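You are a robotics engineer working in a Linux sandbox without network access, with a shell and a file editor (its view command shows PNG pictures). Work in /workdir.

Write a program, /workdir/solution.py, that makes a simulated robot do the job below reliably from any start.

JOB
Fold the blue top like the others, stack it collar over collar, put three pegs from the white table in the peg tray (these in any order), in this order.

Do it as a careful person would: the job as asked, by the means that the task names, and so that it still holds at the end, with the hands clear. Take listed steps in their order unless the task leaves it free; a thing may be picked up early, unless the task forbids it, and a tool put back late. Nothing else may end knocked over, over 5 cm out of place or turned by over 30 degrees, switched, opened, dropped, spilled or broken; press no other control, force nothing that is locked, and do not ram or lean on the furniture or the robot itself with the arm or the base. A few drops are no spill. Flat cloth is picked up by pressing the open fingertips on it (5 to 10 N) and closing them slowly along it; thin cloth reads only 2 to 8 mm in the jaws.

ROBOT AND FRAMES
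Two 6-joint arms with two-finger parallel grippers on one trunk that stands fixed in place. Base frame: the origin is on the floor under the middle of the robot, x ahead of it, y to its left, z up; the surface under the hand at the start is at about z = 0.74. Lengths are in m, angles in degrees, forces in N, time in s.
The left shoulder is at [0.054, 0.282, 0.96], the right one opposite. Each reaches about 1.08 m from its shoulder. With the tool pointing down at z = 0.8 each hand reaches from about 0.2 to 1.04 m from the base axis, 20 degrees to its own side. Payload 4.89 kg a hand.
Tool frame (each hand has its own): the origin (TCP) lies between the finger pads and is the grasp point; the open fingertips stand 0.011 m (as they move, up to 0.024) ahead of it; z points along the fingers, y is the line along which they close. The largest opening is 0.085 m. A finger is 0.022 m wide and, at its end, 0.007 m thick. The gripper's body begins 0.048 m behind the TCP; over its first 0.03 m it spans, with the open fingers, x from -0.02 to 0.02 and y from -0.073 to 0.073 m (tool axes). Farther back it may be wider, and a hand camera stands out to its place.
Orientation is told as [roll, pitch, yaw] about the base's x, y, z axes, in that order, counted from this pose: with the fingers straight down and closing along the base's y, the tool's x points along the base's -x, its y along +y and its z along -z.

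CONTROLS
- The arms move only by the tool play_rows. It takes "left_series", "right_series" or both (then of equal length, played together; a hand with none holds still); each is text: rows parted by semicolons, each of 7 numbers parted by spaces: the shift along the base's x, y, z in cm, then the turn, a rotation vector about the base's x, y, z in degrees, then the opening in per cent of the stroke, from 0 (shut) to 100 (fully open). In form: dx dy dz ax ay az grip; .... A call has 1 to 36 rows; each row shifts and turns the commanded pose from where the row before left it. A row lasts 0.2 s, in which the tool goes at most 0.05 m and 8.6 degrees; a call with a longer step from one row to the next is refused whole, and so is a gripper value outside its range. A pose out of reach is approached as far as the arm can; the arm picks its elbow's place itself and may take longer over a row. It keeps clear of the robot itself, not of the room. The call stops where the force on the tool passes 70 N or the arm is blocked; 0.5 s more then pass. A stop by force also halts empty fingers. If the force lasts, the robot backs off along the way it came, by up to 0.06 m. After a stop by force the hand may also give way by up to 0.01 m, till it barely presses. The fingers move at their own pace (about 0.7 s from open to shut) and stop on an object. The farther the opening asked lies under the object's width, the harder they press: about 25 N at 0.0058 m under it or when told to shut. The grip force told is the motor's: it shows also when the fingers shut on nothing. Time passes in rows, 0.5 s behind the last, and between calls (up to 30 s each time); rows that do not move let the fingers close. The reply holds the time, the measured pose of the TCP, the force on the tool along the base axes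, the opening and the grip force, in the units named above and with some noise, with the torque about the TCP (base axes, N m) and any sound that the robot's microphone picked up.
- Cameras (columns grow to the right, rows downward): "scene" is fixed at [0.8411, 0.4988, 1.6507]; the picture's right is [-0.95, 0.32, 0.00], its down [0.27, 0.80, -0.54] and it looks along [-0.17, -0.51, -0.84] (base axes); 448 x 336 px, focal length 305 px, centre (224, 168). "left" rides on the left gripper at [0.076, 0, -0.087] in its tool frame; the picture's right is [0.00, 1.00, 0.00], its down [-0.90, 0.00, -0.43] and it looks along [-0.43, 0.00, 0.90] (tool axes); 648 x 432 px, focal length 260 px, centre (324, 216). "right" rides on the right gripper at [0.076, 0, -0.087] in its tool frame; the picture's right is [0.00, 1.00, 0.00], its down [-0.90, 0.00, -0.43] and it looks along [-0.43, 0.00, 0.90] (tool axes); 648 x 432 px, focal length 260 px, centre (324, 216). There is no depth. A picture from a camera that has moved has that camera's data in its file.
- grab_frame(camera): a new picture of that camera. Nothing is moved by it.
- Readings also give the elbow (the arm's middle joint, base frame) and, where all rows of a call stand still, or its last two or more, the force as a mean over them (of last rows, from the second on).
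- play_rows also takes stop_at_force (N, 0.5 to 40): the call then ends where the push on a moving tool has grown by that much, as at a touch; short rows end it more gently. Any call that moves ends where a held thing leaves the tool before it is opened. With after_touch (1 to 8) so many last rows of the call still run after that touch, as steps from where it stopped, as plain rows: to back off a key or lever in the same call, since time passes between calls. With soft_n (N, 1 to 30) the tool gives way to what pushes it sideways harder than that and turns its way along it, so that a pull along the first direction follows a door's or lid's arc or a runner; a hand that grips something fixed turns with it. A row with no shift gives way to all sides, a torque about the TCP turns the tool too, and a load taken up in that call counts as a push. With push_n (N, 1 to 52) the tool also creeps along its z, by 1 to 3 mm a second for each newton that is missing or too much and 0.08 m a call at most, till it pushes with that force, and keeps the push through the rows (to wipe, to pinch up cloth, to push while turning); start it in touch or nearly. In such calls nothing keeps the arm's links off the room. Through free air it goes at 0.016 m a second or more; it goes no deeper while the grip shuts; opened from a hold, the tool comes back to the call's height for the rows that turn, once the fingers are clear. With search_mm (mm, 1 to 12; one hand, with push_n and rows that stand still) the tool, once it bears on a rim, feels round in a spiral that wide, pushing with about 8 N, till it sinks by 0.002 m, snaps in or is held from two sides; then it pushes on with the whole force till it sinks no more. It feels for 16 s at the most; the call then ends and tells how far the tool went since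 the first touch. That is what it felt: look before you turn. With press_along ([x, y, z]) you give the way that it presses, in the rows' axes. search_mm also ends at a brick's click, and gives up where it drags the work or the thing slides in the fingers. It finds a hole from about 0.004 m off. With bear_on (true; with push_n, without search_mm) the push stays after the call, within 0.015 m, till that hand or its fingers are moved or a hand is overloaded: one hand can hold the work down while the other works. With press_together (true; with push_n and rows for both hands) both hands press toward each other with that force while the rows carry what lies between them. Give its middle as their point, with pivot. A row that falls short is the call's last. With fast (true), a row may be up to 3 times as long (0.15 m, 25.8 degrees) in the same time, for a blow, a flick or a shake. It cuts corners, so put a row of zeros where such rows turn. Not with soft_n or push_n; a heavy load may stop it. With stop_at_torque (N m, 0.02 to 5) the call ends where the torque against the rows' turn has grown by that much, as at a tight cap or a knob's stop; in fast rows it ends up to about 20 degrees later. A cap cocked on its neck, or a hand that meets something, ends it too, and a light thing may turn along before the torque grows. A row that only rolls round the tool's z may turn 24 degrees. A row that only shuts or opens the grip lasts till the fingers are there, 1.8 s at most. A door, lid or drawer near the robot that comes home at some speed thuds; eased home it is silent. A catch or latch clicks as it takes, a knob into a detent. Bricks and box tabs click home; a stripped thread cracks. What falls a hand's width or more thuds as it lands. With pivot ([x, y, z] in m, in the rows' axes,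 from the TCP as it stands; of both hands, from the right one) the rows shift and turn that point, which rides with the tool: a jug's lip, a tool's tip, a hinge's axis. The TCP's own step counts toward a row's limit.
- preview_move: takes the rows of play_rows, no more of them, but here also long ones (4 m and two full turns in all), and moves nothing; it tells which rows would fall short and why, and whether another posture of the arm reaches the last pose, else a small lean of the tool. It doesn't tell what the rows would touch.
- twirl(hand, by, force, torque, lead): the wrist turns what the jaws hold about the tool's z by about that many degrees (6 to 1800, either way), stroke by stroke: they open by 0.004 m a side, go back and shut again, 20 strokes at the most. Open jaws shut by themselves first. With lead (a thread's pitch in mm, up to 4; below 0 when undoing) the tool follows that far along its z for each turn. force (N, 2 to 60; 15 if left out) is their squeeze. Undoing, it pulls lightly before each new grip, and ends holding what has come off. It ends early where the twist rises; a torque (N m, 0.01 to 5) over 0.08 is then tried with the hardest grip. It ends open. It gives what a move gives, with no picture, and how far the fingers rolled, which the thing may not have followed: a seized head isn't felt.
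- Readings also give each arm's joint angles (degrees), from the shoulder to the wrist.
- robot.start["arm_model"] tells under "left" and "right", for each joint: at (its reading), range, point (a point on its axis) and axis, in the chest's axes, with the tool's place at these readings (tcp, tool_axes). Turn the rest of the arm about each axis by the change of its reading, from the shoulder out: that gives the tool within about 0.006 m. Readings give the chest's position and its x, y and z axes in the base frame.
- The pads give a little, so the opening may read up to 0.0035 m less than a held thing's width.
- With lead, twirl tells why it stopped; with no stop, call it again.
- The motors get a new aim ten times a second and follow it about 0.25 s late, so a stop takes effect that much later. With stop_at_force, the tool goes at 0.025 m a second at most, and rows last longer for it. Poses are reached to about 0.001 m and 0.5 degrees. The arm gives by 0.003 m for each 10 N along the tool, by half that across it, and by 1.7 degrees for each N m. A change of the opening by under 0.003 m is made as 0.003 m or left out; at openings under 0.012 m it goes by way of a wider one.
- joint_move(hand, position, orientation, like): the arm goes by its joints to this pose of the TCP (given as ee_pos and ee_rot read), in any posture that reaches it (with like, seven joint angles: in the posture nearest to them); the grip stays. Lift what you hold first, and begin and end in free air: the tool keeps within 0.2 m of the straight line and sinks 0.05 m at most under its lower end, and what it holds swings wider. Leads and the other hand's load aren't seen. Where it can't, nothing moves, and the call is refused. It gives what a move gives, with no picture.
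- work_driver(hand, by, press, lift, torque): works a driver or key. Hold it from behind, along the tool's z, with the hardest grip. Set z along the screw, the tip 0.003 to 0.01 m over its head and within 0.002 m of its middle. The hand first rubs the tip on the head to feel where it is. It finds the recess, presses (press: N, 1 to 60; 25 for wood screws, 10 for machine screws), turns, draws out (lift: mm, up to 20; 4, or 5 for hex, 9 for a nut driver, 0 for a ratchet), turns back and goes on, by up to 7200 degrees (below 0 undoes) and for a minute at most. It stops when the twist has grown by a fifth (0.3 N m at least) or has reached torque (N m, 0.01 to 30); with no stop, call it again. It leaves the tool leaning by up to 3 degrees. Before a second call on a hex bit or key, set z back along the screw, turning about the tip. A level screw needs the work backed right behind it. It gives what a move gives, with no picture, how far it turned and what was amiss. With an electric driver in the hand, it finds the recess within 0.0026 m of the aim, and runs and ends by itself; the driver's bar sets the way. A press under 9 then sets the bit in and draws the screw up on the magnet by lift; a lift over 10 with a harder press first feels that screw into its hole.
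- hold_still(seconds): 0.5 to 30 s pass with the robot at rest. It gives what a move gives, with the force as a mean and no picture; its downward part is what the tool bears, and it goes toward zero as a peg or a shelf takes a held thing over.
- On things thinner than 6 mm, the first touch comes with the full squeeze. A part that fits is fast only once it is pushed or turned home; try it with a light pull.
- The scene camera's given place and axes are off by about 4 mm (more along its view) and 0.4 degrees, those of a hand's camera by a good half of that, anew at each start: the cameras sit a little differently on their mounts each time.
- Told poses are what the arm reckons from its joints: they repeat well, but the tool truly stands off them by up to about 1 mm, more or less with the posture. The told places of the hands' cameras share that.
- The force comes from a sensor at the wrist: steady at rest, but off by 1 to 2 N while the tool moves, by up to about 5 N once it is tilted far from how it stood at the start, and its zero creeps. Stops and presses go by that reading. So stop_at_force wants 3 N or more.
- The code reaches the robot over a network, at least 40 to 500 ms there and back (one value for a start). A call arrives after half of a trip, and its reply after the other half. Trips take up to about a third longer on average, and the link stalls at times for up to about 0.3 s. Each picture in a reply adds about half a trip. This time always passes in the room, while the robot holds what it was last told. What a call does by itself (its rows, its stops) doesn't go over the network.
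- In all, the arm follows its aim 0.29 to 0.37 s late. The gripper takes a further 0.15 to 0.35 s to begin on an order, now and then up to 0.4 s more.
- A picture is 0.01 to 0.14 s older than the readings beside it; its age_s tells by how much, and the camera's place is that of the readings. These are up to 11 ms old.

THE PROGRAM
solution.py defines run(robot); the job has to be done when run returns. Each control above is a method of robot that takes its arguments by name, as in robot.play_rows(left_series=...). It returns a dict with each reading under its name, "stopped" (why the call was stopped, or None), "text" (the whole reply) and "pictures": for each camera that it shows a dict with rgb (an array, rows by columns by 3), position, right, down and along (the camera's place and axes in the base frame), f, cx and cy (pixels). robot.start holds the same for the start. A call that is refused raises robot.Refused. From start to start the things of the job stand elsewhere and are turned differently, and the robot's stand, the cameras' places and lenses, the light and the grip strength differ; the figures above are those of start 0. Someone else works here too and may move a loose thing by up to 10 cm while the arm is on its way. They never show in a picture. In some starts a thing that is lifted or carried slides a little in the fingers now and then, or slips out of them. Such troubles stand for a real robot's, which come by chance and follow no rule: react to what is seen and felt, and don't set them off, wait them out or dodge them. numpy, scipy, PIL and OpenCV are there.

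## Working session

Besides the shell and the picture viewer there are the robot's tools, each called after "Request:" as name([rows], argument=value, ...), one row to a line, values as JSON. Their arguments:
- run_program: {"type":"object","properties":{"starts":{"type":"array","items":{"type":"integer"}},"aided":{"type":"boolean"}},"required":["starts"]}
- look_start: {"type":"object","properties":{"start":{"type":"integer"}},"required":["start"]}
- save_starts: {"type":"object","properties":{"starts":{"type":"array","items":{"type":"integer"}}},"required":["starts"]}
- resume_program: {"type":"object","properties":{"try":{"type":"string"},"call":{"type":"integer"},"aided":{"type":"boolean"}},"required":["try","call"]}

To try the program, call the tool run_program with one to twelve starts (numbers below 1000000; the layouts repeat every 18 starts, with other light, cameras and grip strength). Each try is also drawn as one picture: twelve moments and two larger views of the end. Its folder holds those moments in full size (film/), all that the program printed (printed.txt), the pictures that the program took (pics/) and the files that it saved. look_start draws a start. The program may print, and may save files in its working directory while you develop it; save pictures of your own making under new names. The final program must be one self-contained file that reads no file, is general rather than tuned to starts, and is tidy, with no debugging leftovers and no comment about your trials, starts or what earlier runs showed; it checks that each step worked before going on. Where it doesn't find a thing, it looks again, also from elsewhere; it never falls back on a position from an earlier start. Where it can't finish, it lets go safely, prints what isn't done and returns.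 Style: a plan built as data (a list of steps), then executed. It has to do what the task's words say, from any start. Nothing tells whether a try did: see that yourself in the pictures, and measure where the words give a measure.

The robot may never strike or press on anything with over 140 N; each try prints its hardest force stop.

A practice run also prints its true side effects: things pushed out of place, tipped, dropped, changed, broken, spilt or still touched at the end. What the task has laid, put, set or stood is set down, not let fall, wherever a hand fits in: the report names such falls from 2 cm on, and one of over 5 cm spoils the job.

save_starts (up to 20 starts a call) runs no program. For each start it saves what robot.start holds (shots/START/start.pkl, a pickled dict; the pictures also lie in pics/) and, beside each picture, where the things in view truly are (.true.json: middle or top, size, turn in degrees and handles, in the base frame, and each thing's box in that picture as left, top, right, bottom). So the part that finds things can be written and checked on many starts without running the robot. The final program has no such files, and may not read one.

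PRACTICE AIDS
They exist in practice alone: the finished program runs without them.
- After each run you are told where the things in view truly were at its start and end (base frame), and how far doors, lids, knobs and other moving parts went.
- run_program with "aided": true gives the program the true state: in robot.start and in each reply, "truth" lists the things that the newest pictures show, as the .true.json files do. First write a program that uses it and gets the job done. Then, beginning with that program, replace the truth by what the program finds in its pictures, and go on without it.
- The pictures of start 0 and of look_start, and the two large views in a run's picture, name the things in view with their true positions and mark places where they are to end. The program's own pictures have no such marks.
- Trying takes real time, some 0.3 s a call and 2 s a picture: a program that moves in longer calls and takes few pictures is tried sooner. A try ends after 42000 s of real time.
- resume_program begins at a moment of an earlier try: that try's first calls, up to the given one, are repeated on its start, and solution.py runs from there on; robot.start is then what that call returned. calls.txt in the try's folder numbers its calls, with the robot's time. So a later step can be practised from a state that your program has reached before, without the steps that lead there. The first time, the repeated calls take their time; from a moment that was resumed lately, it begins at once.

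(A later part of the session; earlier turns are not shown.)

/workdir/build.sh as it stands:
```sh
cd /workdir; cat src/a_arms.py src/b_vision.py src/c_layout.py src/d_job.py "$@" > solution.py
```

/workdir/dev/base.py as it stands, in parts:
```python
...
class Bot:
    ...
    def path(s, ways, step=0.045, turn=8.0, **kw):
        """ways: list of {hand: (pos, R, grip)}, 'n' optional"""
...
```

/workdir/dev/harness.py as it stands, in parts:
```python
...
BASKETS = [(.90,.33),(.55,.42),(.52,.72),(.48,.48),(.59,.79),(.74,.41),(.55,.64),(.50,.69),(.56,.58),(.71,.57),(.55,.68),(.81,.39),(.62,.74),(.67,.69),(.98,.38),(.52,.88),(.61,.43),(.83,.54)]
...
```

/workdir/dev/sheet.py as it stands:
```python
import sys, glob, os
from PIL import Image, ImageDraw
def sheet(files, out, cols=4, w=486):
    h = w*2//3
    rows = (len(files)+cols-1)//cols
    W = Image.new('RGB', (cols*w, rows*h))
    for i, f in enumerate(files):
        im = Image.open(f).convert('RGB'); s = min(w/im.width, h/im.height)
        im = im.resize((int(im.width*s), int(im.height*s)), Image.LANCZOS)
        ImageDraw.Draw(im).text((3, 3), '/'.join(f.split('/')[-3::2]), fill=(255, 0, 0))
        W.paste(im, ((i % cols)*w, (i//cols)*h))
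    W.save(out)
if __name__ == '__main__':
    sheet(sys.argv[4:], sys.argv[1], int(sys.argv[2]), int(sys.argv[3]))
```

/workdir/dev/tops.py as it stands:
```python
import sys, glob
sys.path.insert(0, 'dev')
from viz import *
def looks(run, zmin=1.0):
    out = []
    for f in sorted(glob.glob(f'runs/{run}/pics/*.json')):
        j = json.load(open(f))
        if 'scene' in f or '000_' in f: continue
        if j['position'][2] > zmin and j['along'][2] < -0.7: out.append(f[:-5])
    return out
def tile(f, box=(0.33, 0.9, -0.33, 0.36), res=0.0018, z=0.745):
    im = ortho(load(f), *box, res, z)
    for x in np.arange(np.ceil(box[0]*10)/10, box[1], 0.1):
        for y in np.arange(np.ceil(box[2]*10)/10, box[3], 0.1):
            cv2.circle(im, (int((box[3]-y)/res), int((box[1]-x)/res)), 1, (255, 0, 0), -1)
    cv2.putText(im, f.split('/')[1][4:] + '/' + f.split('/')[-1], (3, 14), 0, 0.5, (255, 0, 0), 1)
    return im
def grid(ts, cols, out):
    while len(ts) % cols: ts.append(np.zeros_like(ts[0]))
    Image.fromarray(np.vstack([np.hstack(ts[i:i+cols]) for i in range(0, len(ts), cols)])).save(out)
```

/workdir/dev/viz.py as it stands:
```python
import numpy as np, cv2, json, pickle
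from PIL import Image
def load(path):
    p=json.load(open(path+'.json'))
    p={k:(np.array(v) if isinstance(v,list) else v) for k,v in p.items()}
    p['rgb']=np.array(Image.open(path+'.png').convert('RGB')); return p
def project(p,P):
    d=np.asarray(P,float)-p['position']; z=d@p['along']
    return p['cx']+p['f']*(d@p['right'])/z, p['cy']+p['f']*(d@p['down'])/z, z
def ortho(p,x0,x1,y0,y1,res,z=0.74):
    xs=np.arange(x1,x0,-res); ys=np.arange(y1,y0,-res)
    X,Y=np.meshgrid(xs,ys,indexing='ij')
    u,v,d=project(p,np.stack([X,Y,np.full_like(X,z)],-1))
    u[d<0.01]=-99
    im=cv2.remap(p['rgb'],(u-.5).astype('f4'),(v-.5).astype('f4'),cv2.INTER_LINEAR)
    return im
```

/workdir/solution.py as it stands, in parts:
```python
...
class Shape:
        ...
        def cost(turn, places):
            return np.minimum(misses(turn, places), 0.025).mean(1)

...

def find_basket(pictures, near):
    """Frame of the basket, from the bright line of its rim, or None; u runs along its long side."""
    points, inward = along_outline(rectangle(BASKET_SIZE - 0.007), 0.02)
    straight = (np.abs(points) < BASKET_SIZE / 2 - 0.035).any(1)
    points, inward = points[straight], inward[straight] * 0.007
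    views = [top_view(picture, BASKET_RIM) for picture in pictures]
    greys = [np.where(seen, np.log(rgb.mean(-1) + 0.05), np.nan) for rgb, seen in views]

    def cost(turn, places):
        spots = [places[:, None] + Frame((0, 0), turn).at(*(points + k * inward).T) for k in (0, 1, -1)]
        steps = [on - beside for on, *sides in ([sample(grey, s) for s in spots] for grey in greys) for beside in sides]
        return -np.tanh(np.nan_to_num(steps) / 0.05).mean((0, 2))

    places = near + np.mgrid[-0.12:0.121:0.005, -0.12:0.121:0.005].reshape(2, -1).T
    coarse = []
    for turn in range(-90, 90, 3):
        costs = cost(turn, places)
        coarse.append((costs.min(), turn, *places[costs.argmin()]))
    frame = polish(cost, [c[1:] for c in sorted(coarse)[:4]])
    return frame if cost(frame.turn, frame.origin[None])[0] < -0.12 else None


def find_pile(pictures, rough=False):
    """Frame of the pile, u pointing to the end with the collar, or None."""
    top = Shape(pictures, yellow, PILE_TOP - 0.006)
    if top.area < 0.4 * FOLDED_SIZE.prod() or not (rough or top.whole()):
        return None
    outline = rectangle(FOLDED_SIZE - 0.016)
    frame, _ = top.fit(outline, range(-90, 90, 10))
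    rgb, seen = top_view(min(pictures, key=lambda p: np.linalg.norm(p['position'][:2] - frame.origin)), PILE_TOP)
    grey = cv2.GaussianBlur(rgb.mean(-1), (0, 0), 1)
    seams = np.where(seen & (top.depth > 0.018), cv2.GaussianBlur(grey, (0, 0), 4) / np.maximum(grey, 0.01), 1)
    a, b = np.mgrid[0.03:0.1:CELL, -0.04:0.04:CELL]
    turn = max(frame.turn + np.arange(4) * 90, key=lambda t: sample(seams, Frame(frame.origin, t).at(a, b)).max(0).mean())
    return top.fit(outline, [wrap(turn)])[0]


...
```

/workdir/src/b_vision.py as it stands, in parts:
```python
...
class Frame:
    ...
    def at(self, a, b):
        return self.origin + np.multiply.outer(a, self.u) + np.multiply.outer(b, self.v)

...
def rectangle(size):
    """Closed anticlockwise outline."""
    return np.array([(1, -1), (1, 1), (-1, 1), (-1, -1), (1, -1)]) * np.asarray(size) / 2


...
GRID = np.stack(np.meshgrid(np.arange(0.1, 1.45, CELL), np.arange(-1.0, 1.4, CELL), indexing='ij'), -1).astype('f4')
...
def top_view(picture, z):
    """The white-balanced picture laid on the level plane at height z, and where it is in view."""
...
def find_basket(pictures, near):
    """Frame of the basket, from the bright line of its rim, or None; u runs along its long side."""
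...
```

```bash
cd /workdir; grep -n -B3 -A3 "passed its limit" runs/013_start2/log.txt runs/013_start5/log.txt runs/013_start16/log.txt | cut -d/ -f2- | cut -c1-260; sed -n 36,44p runs/013_start2/calls.txt | cut -c1-400
```

```text
013_start2/log.txt-45-STEP take_opposite_corner
013_start2/log.txt-46-   mv t=94.1 wall=369 | r [0.5, 0.138, 0.976, -35.0, 0.0, 0.0] F[0.4, 0.1, 1.2] w0.0000 | l [0.5, 0.488, 1.02, -90.0, 0.0, 0.0] F[-0.1, -0.4, 0.0] w0.0847 
013_start2/log.txt-47-   pic 15 left take_opposite_corner
013_start2/log.txt:48:   mv t=101.2 wall=391 | l [0.441, 0.447, 0.74, 79.0, -0.0, -0.0] F[-0.4, -0.9, 1.2] w0.0000 STOP stopped in row 30 (left hand): the force on the tool passed its limit at 70 N (the readings are from after the stop); the commanded pose is 
013_start2/log.txt:49:FAILED take_opposite_corner stopped in row 30 (left hand): the force on the tool passed its limit at 70 N (the readings are from after the stop); the commanded pose is now the measured one
013_start2/log.txt:50:   mv t=103.0 wall=399 | l [0.467, 0.488, 0.74, 79.0, -0.0, -0.0] F[-0.1, -0.7, -0.3] w0.0000 | r [0.526, 0.18, 0.927, -35.0, -0.0, -0.0] F[1.0, -0.5, 0.8] w0.0000 STOP stopped in row 4 (left hand): the force on the tool passed its limit 
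013_start2/log.txt-51-   mv t=111.2 wall=420 | l [0.467, 0.488, 0.748, 79.0, 0.0, 0.0] F[-0.1, -0.4, -0.6] w0.0000 | r [0.526, 0.18, 0.748, -35.0, 0.0, 0.0] F[-0.2, -0.5, -0.2] w0.0000 
013_start2/log.txt-52-   mv t=114.6 wall=428 | l [0.467, 0.488, 0.95, 79.0, 0.0, 0.0] F[0.4, -0.3, -0.2] w0.0399 | r [0.526, 0.18, 0.95, -35.0, 0.0, 0.0] F[-0.1, 0.1, 0.3] w0.0399 
013_start2/log.txt-53-STEP take_sleeves
--
013_start5/log.txt-78-   pic 22 right lay_by_hem
013_start5/log.txt-79-DONE lay_by_hem  ([0.55, 0.114], 0.0) None
013_start5/log.txt-80-STEP fold_sleeves
013_start5/log.txt:81:   mv t=170.6 wall=648 | l [0.679, 0.375, 0.755, 2.0, -0.0, -0.0] F[-0.3, 0.1, 0.3] w0.0376 | r [0.681, -0.148, 0.754, -2.0, -0.0, -0.0] F[0.0, 0.3, -0.9] w0.0385 STOP stopped in row 16 (left hand): the force on the tool passed its limit 
013_start5/log.txt:82:FAILED fold_sleeves stopped in row 16 (left hand): the force on the tool passed its limit at 70 N (the readings are from after the stop); the commanded pose is now the measured one
013_start5/log.txt-83-   mv t=172.3 wall=669 | l [0.679, 0.375, 0.755, 2.0, 0.0, 0.0] F[0.4, -0.2, 0.2] w0.0000 | r [0.681, -0.148, 0.754, -2.0, 0.0, 0.0] F[0.5, 0.9, -0.6] w0.0000 
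013_start5/log.txt-84-   mv t=173.4 wall=673 | l [0.679, 0.375, 0.748, 2.0, 0.0, 0.0] F[-0.3, -0.2, 0.4] w0.0000 | r [0.681, -0.148, 0.748, -2.0, 0.0, 0.0] F[0.2, 0.9, -0.2] w0.0000 
013_start5/log.txt-85-   mv t=176.8 wall=707 | l [0.679, 0.375, 0.95, 2.0, 0.0, 0.0] F[-0.1, -0.1, -0.2] w0.0400 | r [0.681, -0.148, 0.95, -2.0, 0.0, 0.0] F[0.0, 0.9, -1.2] w0.0400 
--
013_start16/log.txt-78-   pic 22 right lay_by_hem
013_start16/log.txt-79-DONE lay_by_hem  ([0.41, 0.102], 0.0) None
013_start16/log.txt-80-STEP fold_sleeves
013_start16/log.txt:81:   mv t=166.0 wall=640 | l [0.538, 0.351, 0.74, 2.0, -0.0, 1.0] F[0.7, -1.5, 1.8] w0.0000 | r [0.541, -0.143, 0.741, -2.0, 0.0, -0.0] F[-0.1, -0.1, 0.9] w0.0000 STOP stopped in row 22 (left hand): the force on the tool passed its limit a
013_start16/log.txt:82:FAILED fold_sleeves stopped in row 22 (left hand): the force on the tool passed its limit at 70 N (the readings are from after the stop); the commanded pose is now the measured one
013_start16/log.txt-83-   mv t=166.9 wall=657 | l [0.538, 0.351, 0.74, 2.0, 0.0, 0.0] F[0.8, -1.2, 0.7] w0.0000 | r [0.541, -0.143, 0.741, -2.0, 0.0, 0.0] F[0.2, 0.3, 0.2] w0.0000 
013_start16/log.txt-84-   mv t=167.9 wall=660 | l [0.538, 0.351, 0.748, 2.0, 0.0, 0.0] F[0.4, -1.3, -0.9] w0.0000 | r [0.541, -0.143, 0.748, -2.0, 0.0, 0.0] F[0.2, -0.2, -0.3] w0.0000 
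013_start16/log.txt-85-   mv t=171.6 wall=694 | l [0.538, 0.351, 0.95, 2.0, 0.0, 0.0] F[0.9, -0.3, -0.4] w0.0400 | r [0.541, -0.143, 0.95, -2.0, 0.0, 0.0] F[-0.2, -0.2, -0.2] w0.0400 
36 94.1 s play_rows
37 94.4 s grab_frame
38 101.2 s play_rows
39 103.0 s play_rows
40 111.2 s play_rows
41 114.6 s play_rows
42 121.4 s play_rows
43 123.9 s play_rows
44 131.1 s play_rows
```

```bash
cd /workdir; awk '/STEP make_room/,/STEP take_corner/' runs/013_start14/log.txt | sed 's/F\[[^]]*\]//g' | cut -c1-110;  awk '/STEP make_room/,/STEP take_corner/' runs/013_start0/log.txt | sed 's/F\[[^]]*\]//g' | cut -c1-110 | head -9; awk '/STEP put_back/,/STEP fill/' runs/013_start0/log.txt | sed 's/F\[[^]]*\]//g' | cut -c1-110 | tail -10; ls runs/013_start11/pics | tr '\n' ' '; ls runs/013_start14/pics/*left.png | tr '\n' ' ' | sed 's/runs.013_start14.pics.//g'
```

```text
STEP make_room
   mv t=64.6 wall=205 | l [0.824, 0.378, 1.146, 7.0, 0.0, 0.0]  w0.0851 | r [0.7, -0.3, 1.08, 45.0, 0.0, 0.0] 
   pic 13 left make_room
   mv t=69.5 wall=231 | l [1.057, 0.325, 0.79, 75.0, 23.0, 1.0]  w0.0502 
   mv t=70.9 wall=280 | l [1.057, 0.325, 0.775, 75.0, 23.0, 1.0]  w0.0502 
   mv t=73.5 wall=338 | l [1.057, 0.325, 0.775, 75.0, 23.0, 1.0]  w0.0000 
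   mv t=75.9 wall=370 | l [1.057, 0.325, 0.895, 75.0, 26.0, 1.0]  w0.0304 
   mv t=78.9 wall=380 | l [0.821, 0.35, 1.146, 5.0, 0.0, 0.0]  w0.0851 | r [0.7, -0.3, 1.08, 45.0, 0.0, 0.0]  
   pic 14 left make_room
   mv t=83.5 wall=398 | l [1.074, 0.382, 0.79, 74.0, 26.0, 2.0]  w0.0502 
   mv t=84.9 wall=428 | l [1.074, 0.382, 0.775, 74.0, 26.0, 2.0]  w0.0502 
   mv t=96.9 wall=838 | l [1.074, 0.382, 0.775, 74.0, 26.0, 2.0]  w0.0059 
   mv t=102.0 wall=1014 | l [0.931, 0.372, 0.895, 0.0, 0.0, 0.0]  w0.0304 
   mv t=104.5 wall=1030 | l [0.824, 0.476, 1.146, 14.0, 0.0, 0.0]  w0.0851 | r [0.7, -0.3, 1.08, 45.0, 0.0, 0.
   pic 15 left make_room
   mv t=109.0 wall=1045 | l [1.073, 0.385, 0.79, 76.0, 26.0, 3.0]  w0.0502 
   mv t=110.4 wall=1059 | l [1.073, 0.385, 0.775, 76.0, 26.0, 3.0]  w0.0502 
   mv t=113.0 wall=1073 | l [1.073, 0.385, 0.775, 76.0, 26.0, 3.0]  w0.0000 
   mv t=115.8 wall=1081 | l [1.073, 0.385, 0.895, 76.0, 29.0, 3.0]  w0.0300 
   mv t=118.9 wall=1089 | l [0.828, 0.4, 1.146, 9.0, 0.0, 0.0]  w0.0851 | r [0.7, -0.3, 1.08, 45.0, 0.0, 0.0] 
   pic 16 left make_room
   mv t=123.3 wall=1105 | l [1.073, 0.385, 0.79, 75.0, 26.0, 3.0]  w0.0502 
   mv t=124.7 wall=1119 | l [1.073, 0.385, 0.775, 75.0, 26.0, 3.0]  w0.0502 
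   mv t=127.3 wall=1132 | l [1.073, 0.385, 0.775, 75.0, 26.0, 3.0]  w0.0000 
   mv t=130.3 wall=1140 | l [1.073, 0.385, 0.895, 75.0, 29.0, 3.0]  w0.0300 
FAILED make_room the thing does not slide to its place
   mv t=132.3 wall=1145 | l [1.073, 0.385, 0.95, 75.0, 31.0, 3.0]  w0.0399 | r [0.7, -0.3, 1.08, 45.0, 0.0, 0.
STEP make_room
   mv t=135.2 wall=1152 | l [0.827, 0.4, 1.146, 9.0, 0.0, 0.0]  w0.0851 | r [0.7, -0.3, 1.08, 45.0, 0.0, 0.0] 
   pic 17 left make_room
   mv t=139.6 wall=1164 | l [1.073, 0.384, 0.79, 75.0, 26.0, 3.0]  w0.0502 
   mv t=141.0 wall=1173 | l [1.073, 0.384, 0.775, 75.0, 26.0, 3.0]  w0.0502 
   mv t=143.6 wall=1183 | l [1.073, 0.384, 0.775, 75.0, 26.0, 3.0]  w0.0000 
   mv t=146.4 wall=1191 | l [1.073, 0.384, 0.895, 75.0, 29.0, 3.0]  w0.0300 
   mv t=149.3 wall=1199 | l [0.827, 0.4, 1.146, 9.0, 0.0, 0.0]  w0.0851 | r [0.7, -0.3, 1.08, 45.0, 0.0, 0.0] 
   pic 18 left make_room
   mv t=153.5 wall=1211 | l [0.933, 0.249, 0.79, -15.0, 0.0, 0.0]  w0.0495 
   mv t=154.9 wall=1215 | l [0.933, 0.249, 0.775, -15.0, 0.0, 0.0]  w0.0495 
   mv t=157.5 wall=1259 | l [0.933, 0.249, 0.775, -15.0, 0.0, 0.0]  w0.0056 
   mv t=161.6 wall=1305 | l [0.946, 0.372, 0.895, 0.0, 1.0, 0.0]  w0.0304 
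   mv t=164.0 wall=1309 | l [0.83, 0.474, 1.146, 14.0, 0.0, 0.0]  w0.0848 | r [0.7, -0.3, 1.08, 45.0, 0.0, 0.0
   pic 19 left make_room
DONE make_room  None None
STEP take_corner
STEP make_room
   mv t=121.8 wall=394 | r [0.812, -0.236, 0.91, 4.0, 0.0, 0.0]  w0.0848 | l [0.7, 0.3, 1.08, -45.0, 0.0, 0.0]
   pic 19 right make_room
   mv t=124.2 wall=402 | r [0.841, -0.28, 0.775, 36.0, 0.0, 0.0]  w0.0504 
   mv t=125.5 wall=408 | r [0.841, -0.28, 0.76, 36.0, 0.0, 0.0]  w0.0504 
   mv t=128.1 wall=414 | r [0.841, -0.28, 0.76, 36.0, 0.0, 0.0]  w0.0028 
   mv t=132.1 wall=425 | r [0.705, -0.387, 0.88, 36.0, 0.0, 0.0]  w0.0304 
   mv t=134.2 wall=430 | r [0.678, -0.35, 0.91, -6.0, 0.0, 0.0]  w0.0852 | l [0.7, 0.3, 1.08, -45.0, 0.0, 0.0]
   pic 20 right make_room
   mv t=363.6 wall=1338 | r [0.679, -0.346, 0.91, -6.0, 0.0, 0.0]  w0.0852 | l [0.7, 0.3, 1.08, -45.0, 0.0, 0.
   pic 42 right put_back
   mv t=366.2 wall=1348 | r [0.706, -0.383, 0.775, 36.0, 0.0, 0.0]  w0.0504 
   mv t=367.6 wall=1351 | r [0.706, -0.383, 0.76, 36.0, 0.0, 0.0]  w0.0504 
   mv t=370.2 wall=1358 | r [0.706, -0.383, 0.76, 36.0, 0.0, 0.0]  w0.0028 
   mv t=374.4 wall=1367 | r [0.841, -0.28, 0.88, 36.0, 0.0, 0.0]  w0.0300 
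   mv t=376.1 wall=1370 | r [0.814, -0.243, 0.91, 3.0, 0.0, 0.0]  w0.0852 | l [0.7, 0.3, 1.08, -45.0, 0.0, 0.0
   pic 43 right put_back
DONE put_back  ([0.6, -0.002], 0.0) [0.238, 0.212]
STEP fill_tray
000_left.json 000_left.png 000_right.json 000_right.png 000_scene.json 000_scene.png 002_left.json 002_left.png 003_right.json 003_right.png 006_left.json 006_left.png 007_right.json 007_right.png 010_right.json 010_right.png 012_right.json 012_right.png 014_right.json 014_right.png 018_left.json 018_left.png 019_right.json 019_right.png 022_left.json 022_left.png 023_right.json 023_right.png 026_right.json 026_right.png 028_right.json 028_right.png 030_right.json 030_right.png 000_left.png 002_left.png 006_left.png 015_left.png 037_left.png 041_left.png 049_left.png 058_left.png 066_left.png 075_left.png 082_left.png 090_left.png 092_left.png 100_left.png 110_left.png 119_left.png 128_left.png 136_left.png 142_left.png 167_left.png 173_left.png 180_left.png 183_left.png 216_left.png 
```

```bash
cd /workdir; python3 dev/sheet.py /tmp/a.png 3 430 runs/013_start11/pics/01[024]_right.png runs/013_start14/pics/0{41,49,58}_left.png runs/013_start0/pics/010_right.png runs/013_start14/pics/0{10,12}_right.png; sed -n 1,40p runs/013_start0/log.txt | sed 's/F\[[^]]*\]//g' | cut -c1-100 | tail -28
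```

```text
   mv t=19.6 wall=68 | l [0.75, -0.152, 1.13, -90.0, 18.0, -11.0]  w0.0852 | r [0.75, -0.752, 1.13, 
   pic 6 left park_pegs
   pic 7 right park_pegs
   mv t=25.3 wall=88 | r [0.659, -0.397, 0.93, -11.0, 0.0, 0.0]  w0.0852 | l [0.7, 0.3, 1.08, -45.0,
   pic 8 right park_pegs
   mv t=30.0 wall=104 | r [0.658, -0.401, 0.745, -40.0, 0.0, 0.0]  w0.0188 
   mv t=31.2 wall=109 | r [0.658, -0.401, 0.83, -40.0, 0.0, 0.0]  w0.0188 
   mv t=32.9 wall=116 | r [0.666, -0.502, 0.768, -40.0, 0.0, 0.0]  w0.0188 
   mv t=34.6 wall=122 | r [0.666, -0.502, 0.745, -40.0, 0.0, 0.0]  w0.0188 
   mv t=37.0 wall=129 | r [0.666, -0.502, 0.86, -40.0, 0.0, 0.0]  w0.0248 
   mv t=40.2 wall=138 | r [0.768, -0.047, 0.93, 18.0, 0.0, 0.0]  w0.0852 | l [0.7, 0.373, 1.08, -45.
   pic 9 right park_pegs
   mv t=44.8 wall=152 | r [0.769, -0.043, 0.745, 72.0, 0.0, 0.0]  w0.0192 
   mv t=46.0 wall=156 | r [0.769, -0.043, 0.83, 72.0, 0.0, 0.0]  w0.0192 
   mv t=47.5 wall=161 | r [0.74, -0.195, 0.828, 72.0, 0.0, -0.0]  w0.0084 STOP stopped in row 4 (rig
FAILED park_pegs stopped in row 4 (right hand): the held thing left the tool; the commanded pose is 
   mv t=48.7 wall=164 | l [0.7, 0.3, 1.08, -45.0, 0.0, 0.0]  w0.0852 | r [0.74, -0.195, 0.828, 72.0,
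   mv t=51.7 wall=170 | r [0.74, -0.195, 0.78, 72.0, 0.0, -0.0]  w0.0084 STOP stopped in row 2 (righ
   mv t=54.6 wall=177 | l [0.7, 0.3, 1.08, -45.0, 0.0, 0.0]  w0.0852 | r [0.74, -0.195, 0.95, 72.0, 
STEP park_pegs
   mv t=59.1 wall=190 | l [0.75, -0.152, 1.13, -90.0, 18.0, -11.0]  w0.0852 | r [0.75, -0.752, 1.13,
   pic 10 left park_pegs
   pic 11 right park_pegs
   mv t=65.3 wall=209 | r [0.763, -0.137, 0.93, 12.0, 0.0, 0.0]  w0.0852 | l [0.7, 0.3, 1.08, -45.0,
   pic 12 right park_pegs
   mv t=69.5 wall=222 | r [0.762, -0.14, 0.745, 8.0, 0.0, 0.0]  w0.0084 
   mv t=72.1 wall=230 | r [0.762, -0.14, 0.9, 8.0, 0.0, 0.0]  w0.0452 
FAILED park_pegs the fingers missed the peg
```

View /tmp/a.png

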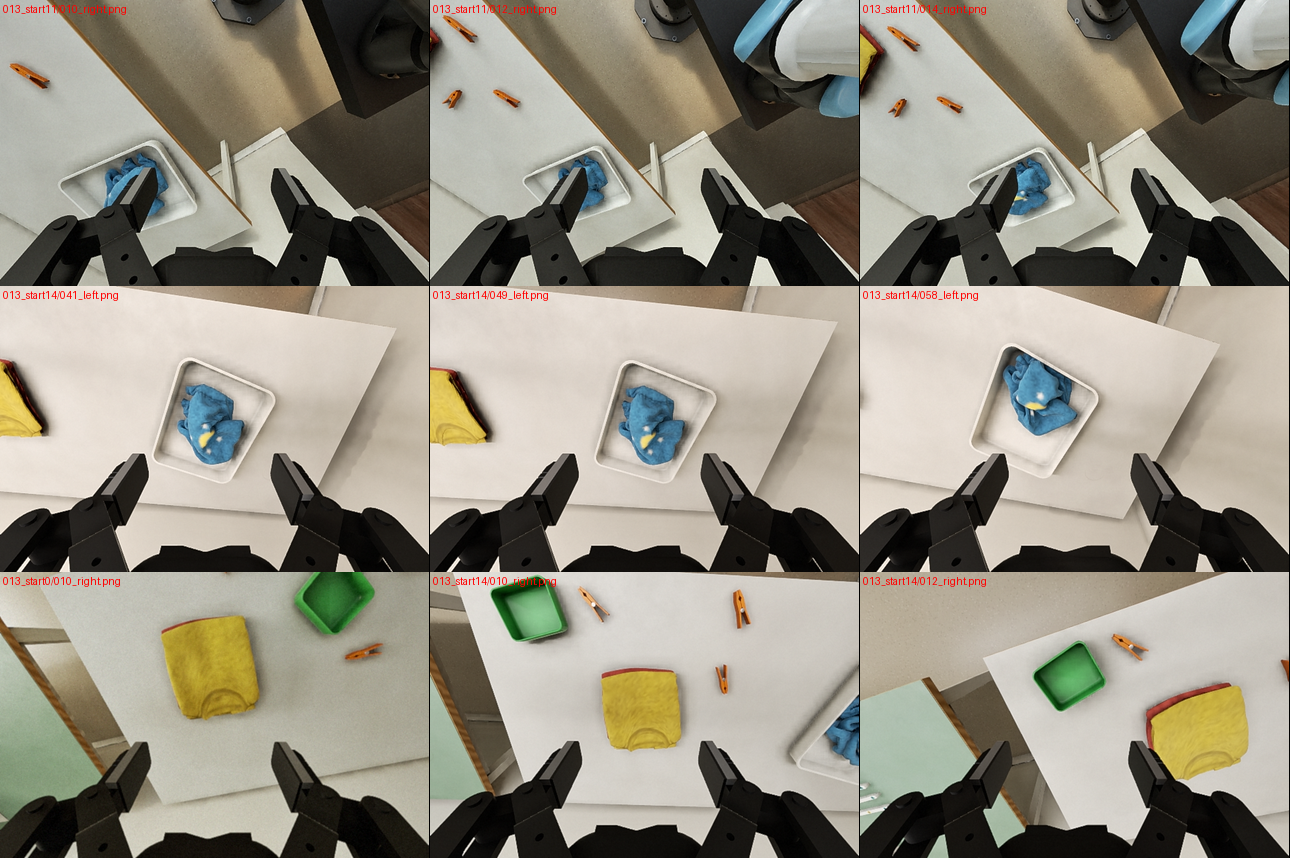

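```bash
cd /workdir; cat > dev/picsof.py <<'E'
import glob
def pics(run):
    """[(step, path)] of the program's pictures in order"""
    tags=[l.split()[3] for l in open(f'runs/{run}/log.txt') if l.startswith('   pic ')]
    fs=sorted((f[:-5] for f in glob.glob(f'runs/{run}/pics/*.json') if '/000_' not in f), key=lambda f:int(f.split('/')[-1].split('_')[0]))
    return list(zip(tags,fs))
E
sh build.sh dev/harness.py; python3 - <<'E'
import sys,time; sys.path.insert(0,'dev'); sys.path.insert(0,'.')
from tops import *; from picsof import *; import solution as S
ts=[]
for i in (0,2,3,5,6,7,9,10,13,14,16):
    L=[f for t,f in pics(f'013_start{i}') if t=='make_room' and 'left' in f]
    for f in L[:1]+(L[2:3] if i==14 else []):
        p=load(f); near=np.array(S.BASKETS[i]); b=S.find_basket([p],near); rgb,seen=S.top_view(p,S.BASKET_RIM)
        g=np.clip((rgb.mean(-1)-0.6)*450,0,255).astype('u1'); im=np.dstack([g]*3)
        for q in b.at(*S.rectangle(S.BASKET_SIZE).T): cv2.circle(im,tuple(((q-S.GRID[0,0])/S.CELL)[::-1].astype(int).tolist()),3,(255,0,0),-1)
        c=((near-S.GRID[0,0])/S.CELL).astype(int); ts.append(np.ascontiguousarray(im[c[0]-130:c[0]+130,c[1]-130:c[1]+130][::-1,::-1])); cv2.putText(ts[-1],str(i),(3,14),0,0.5,(255,0,0),1)
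grid(ts,4,'/tmp/a.png')
E
```

```text
(no output)
```

View /tmp/a.png

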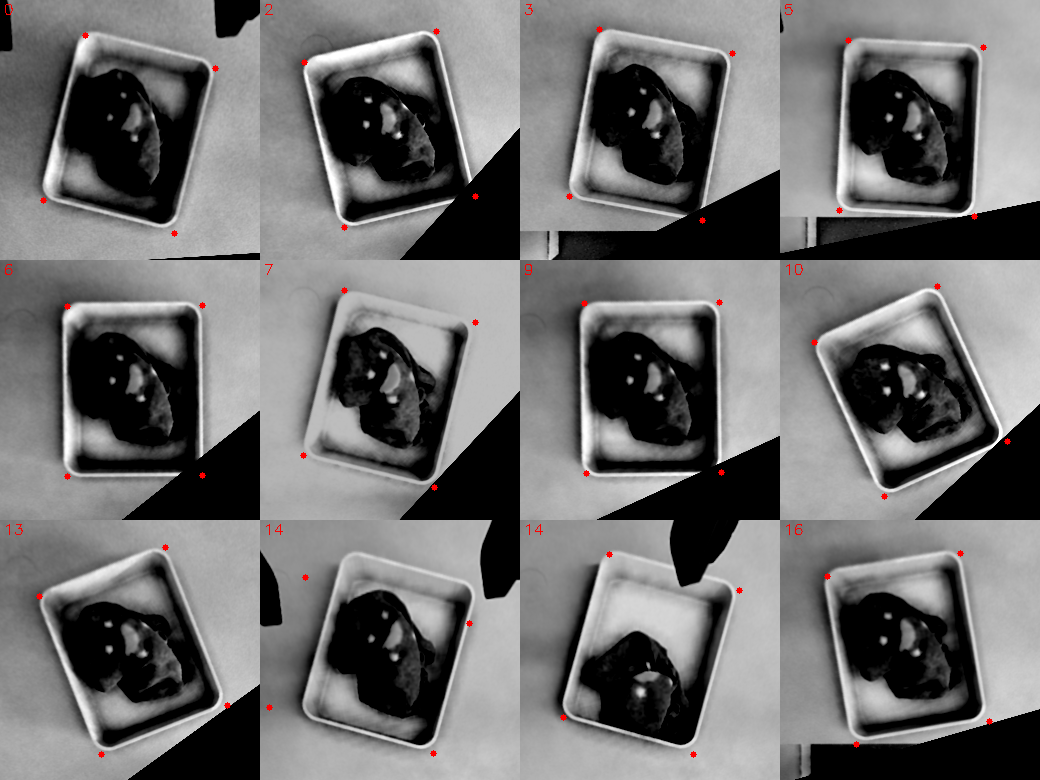

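```bash
cd /workdir; python3 - <<'E'
import sys,time; sys.path.insert(0,'dev'); sys.path.insert(0,'.')
from tops import *; from picsof import *; import solution as S, re
TR={0:(.898,.334,-14),2:(.522,.725,13),3:(.483,.479,-10),5:(.743,.41,-3),6:(.552,.635,1),7:(.502,.693,-14),13:(.669,.686,22),14:(.98,.384,-15),16:(.612,.435,9),10:(.546,.68,24)}
src=open('solution.py').read(); a=src.index('def find_basket'); b=src.index('def find_pile')
for d,off in ((0.007,0.007),(0.002,0.007),(0.0,0.008),(-0.003,0.008)):
    code=src[a:b].replace('BASKET_SIZE - 0.007','BASKET_SIZE - %f'%d).replace('* 0.007','* %f'%off).replace("return frame if cost(frame.turn, frame.origin[None])[0] < -0.12 else None","return frame,-cost(frame.turn, frame.origin[None])[0]"); exec(code,S.__dict__); o=[]
    for i in TR:
        f=[f for t,f in pics(f'013_start{i}') if t=='make_room' and 'left' in f][0]
        fr,sc=S.find_basket([load(f)],np.array(TR[i][:2])+[.012,-.021]); o.append('%d:%s %.0f %.2f'%(i,((fr.origin-TR[i][:2])*1000).round().astype(int).tolist(),fr.turn-TR[i][2],sc))
    print(d,off,' | '.join(o))
E
```

```text
0.007 0.007 0:[-9, -4] -0 0.52 | 2:[-3, -5] 0 0.61 | 3:[4, -1] -0 0.77 | 5:[-2, -3] 0 0.60 | 6:[-6, -4] -1 0.60 | 7:[-3, -2] 0 0.62 | 13:[-3, -4] -1 0.63 | 14:[-33, 35] 90 0.49 | 16:[2, -1] 0 0.50 | 10:[0, -3] 0 0.64
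0.002 0.007 0:[-1, -3] 0 0.92 | 2:[-4, -4] 1 0.93 | 3:[5, -2] -0 0.95 | 5:[-1, -2] 0 0.96 | 6:[-5, -4] -0 0.95 | 7:[-2, -2] 0 0.67 | 13:[-3, -3] -0 0.92 | 14:[-4, -6] -0 0.94 | 16:[3, 1] 1 0.94 | 10:[-2, -1] 1 0.94
0.0 0.008 0:[-1, -4] 0 0.96 | 2:[-5, -4] 1 0.94 | 3:[3, -2] -0 0.95 | 5:[-2, -2] 0 0.95 | 6:[-6, -5] -0 0.95 | 7:[-3, -1] 0 0.64 | 13:[-3, -3] -0 0.92 | 14:[-4, -6] -0 0.95 | 16:[3, 1] 0 0.94 | 10:[-2, -1] 1 0.95
-0.003 0.008 0:[-1, -3] 0 0.92 | 2:[-3, -4] 1 0.90 | 3:[4, -1] -0 0.88 | 5:[-2, -1] 0 0.91 | 6:[-5, -4] 0 0.92 | 7:[-2, -2] 0 0.51 | 13:[-2, -2] -0 0.85 | 14:[-5, -6] -0 0.95 | 16:[3, 2] 1 0.92 | 10:[-1, -1] 0 0.90
```

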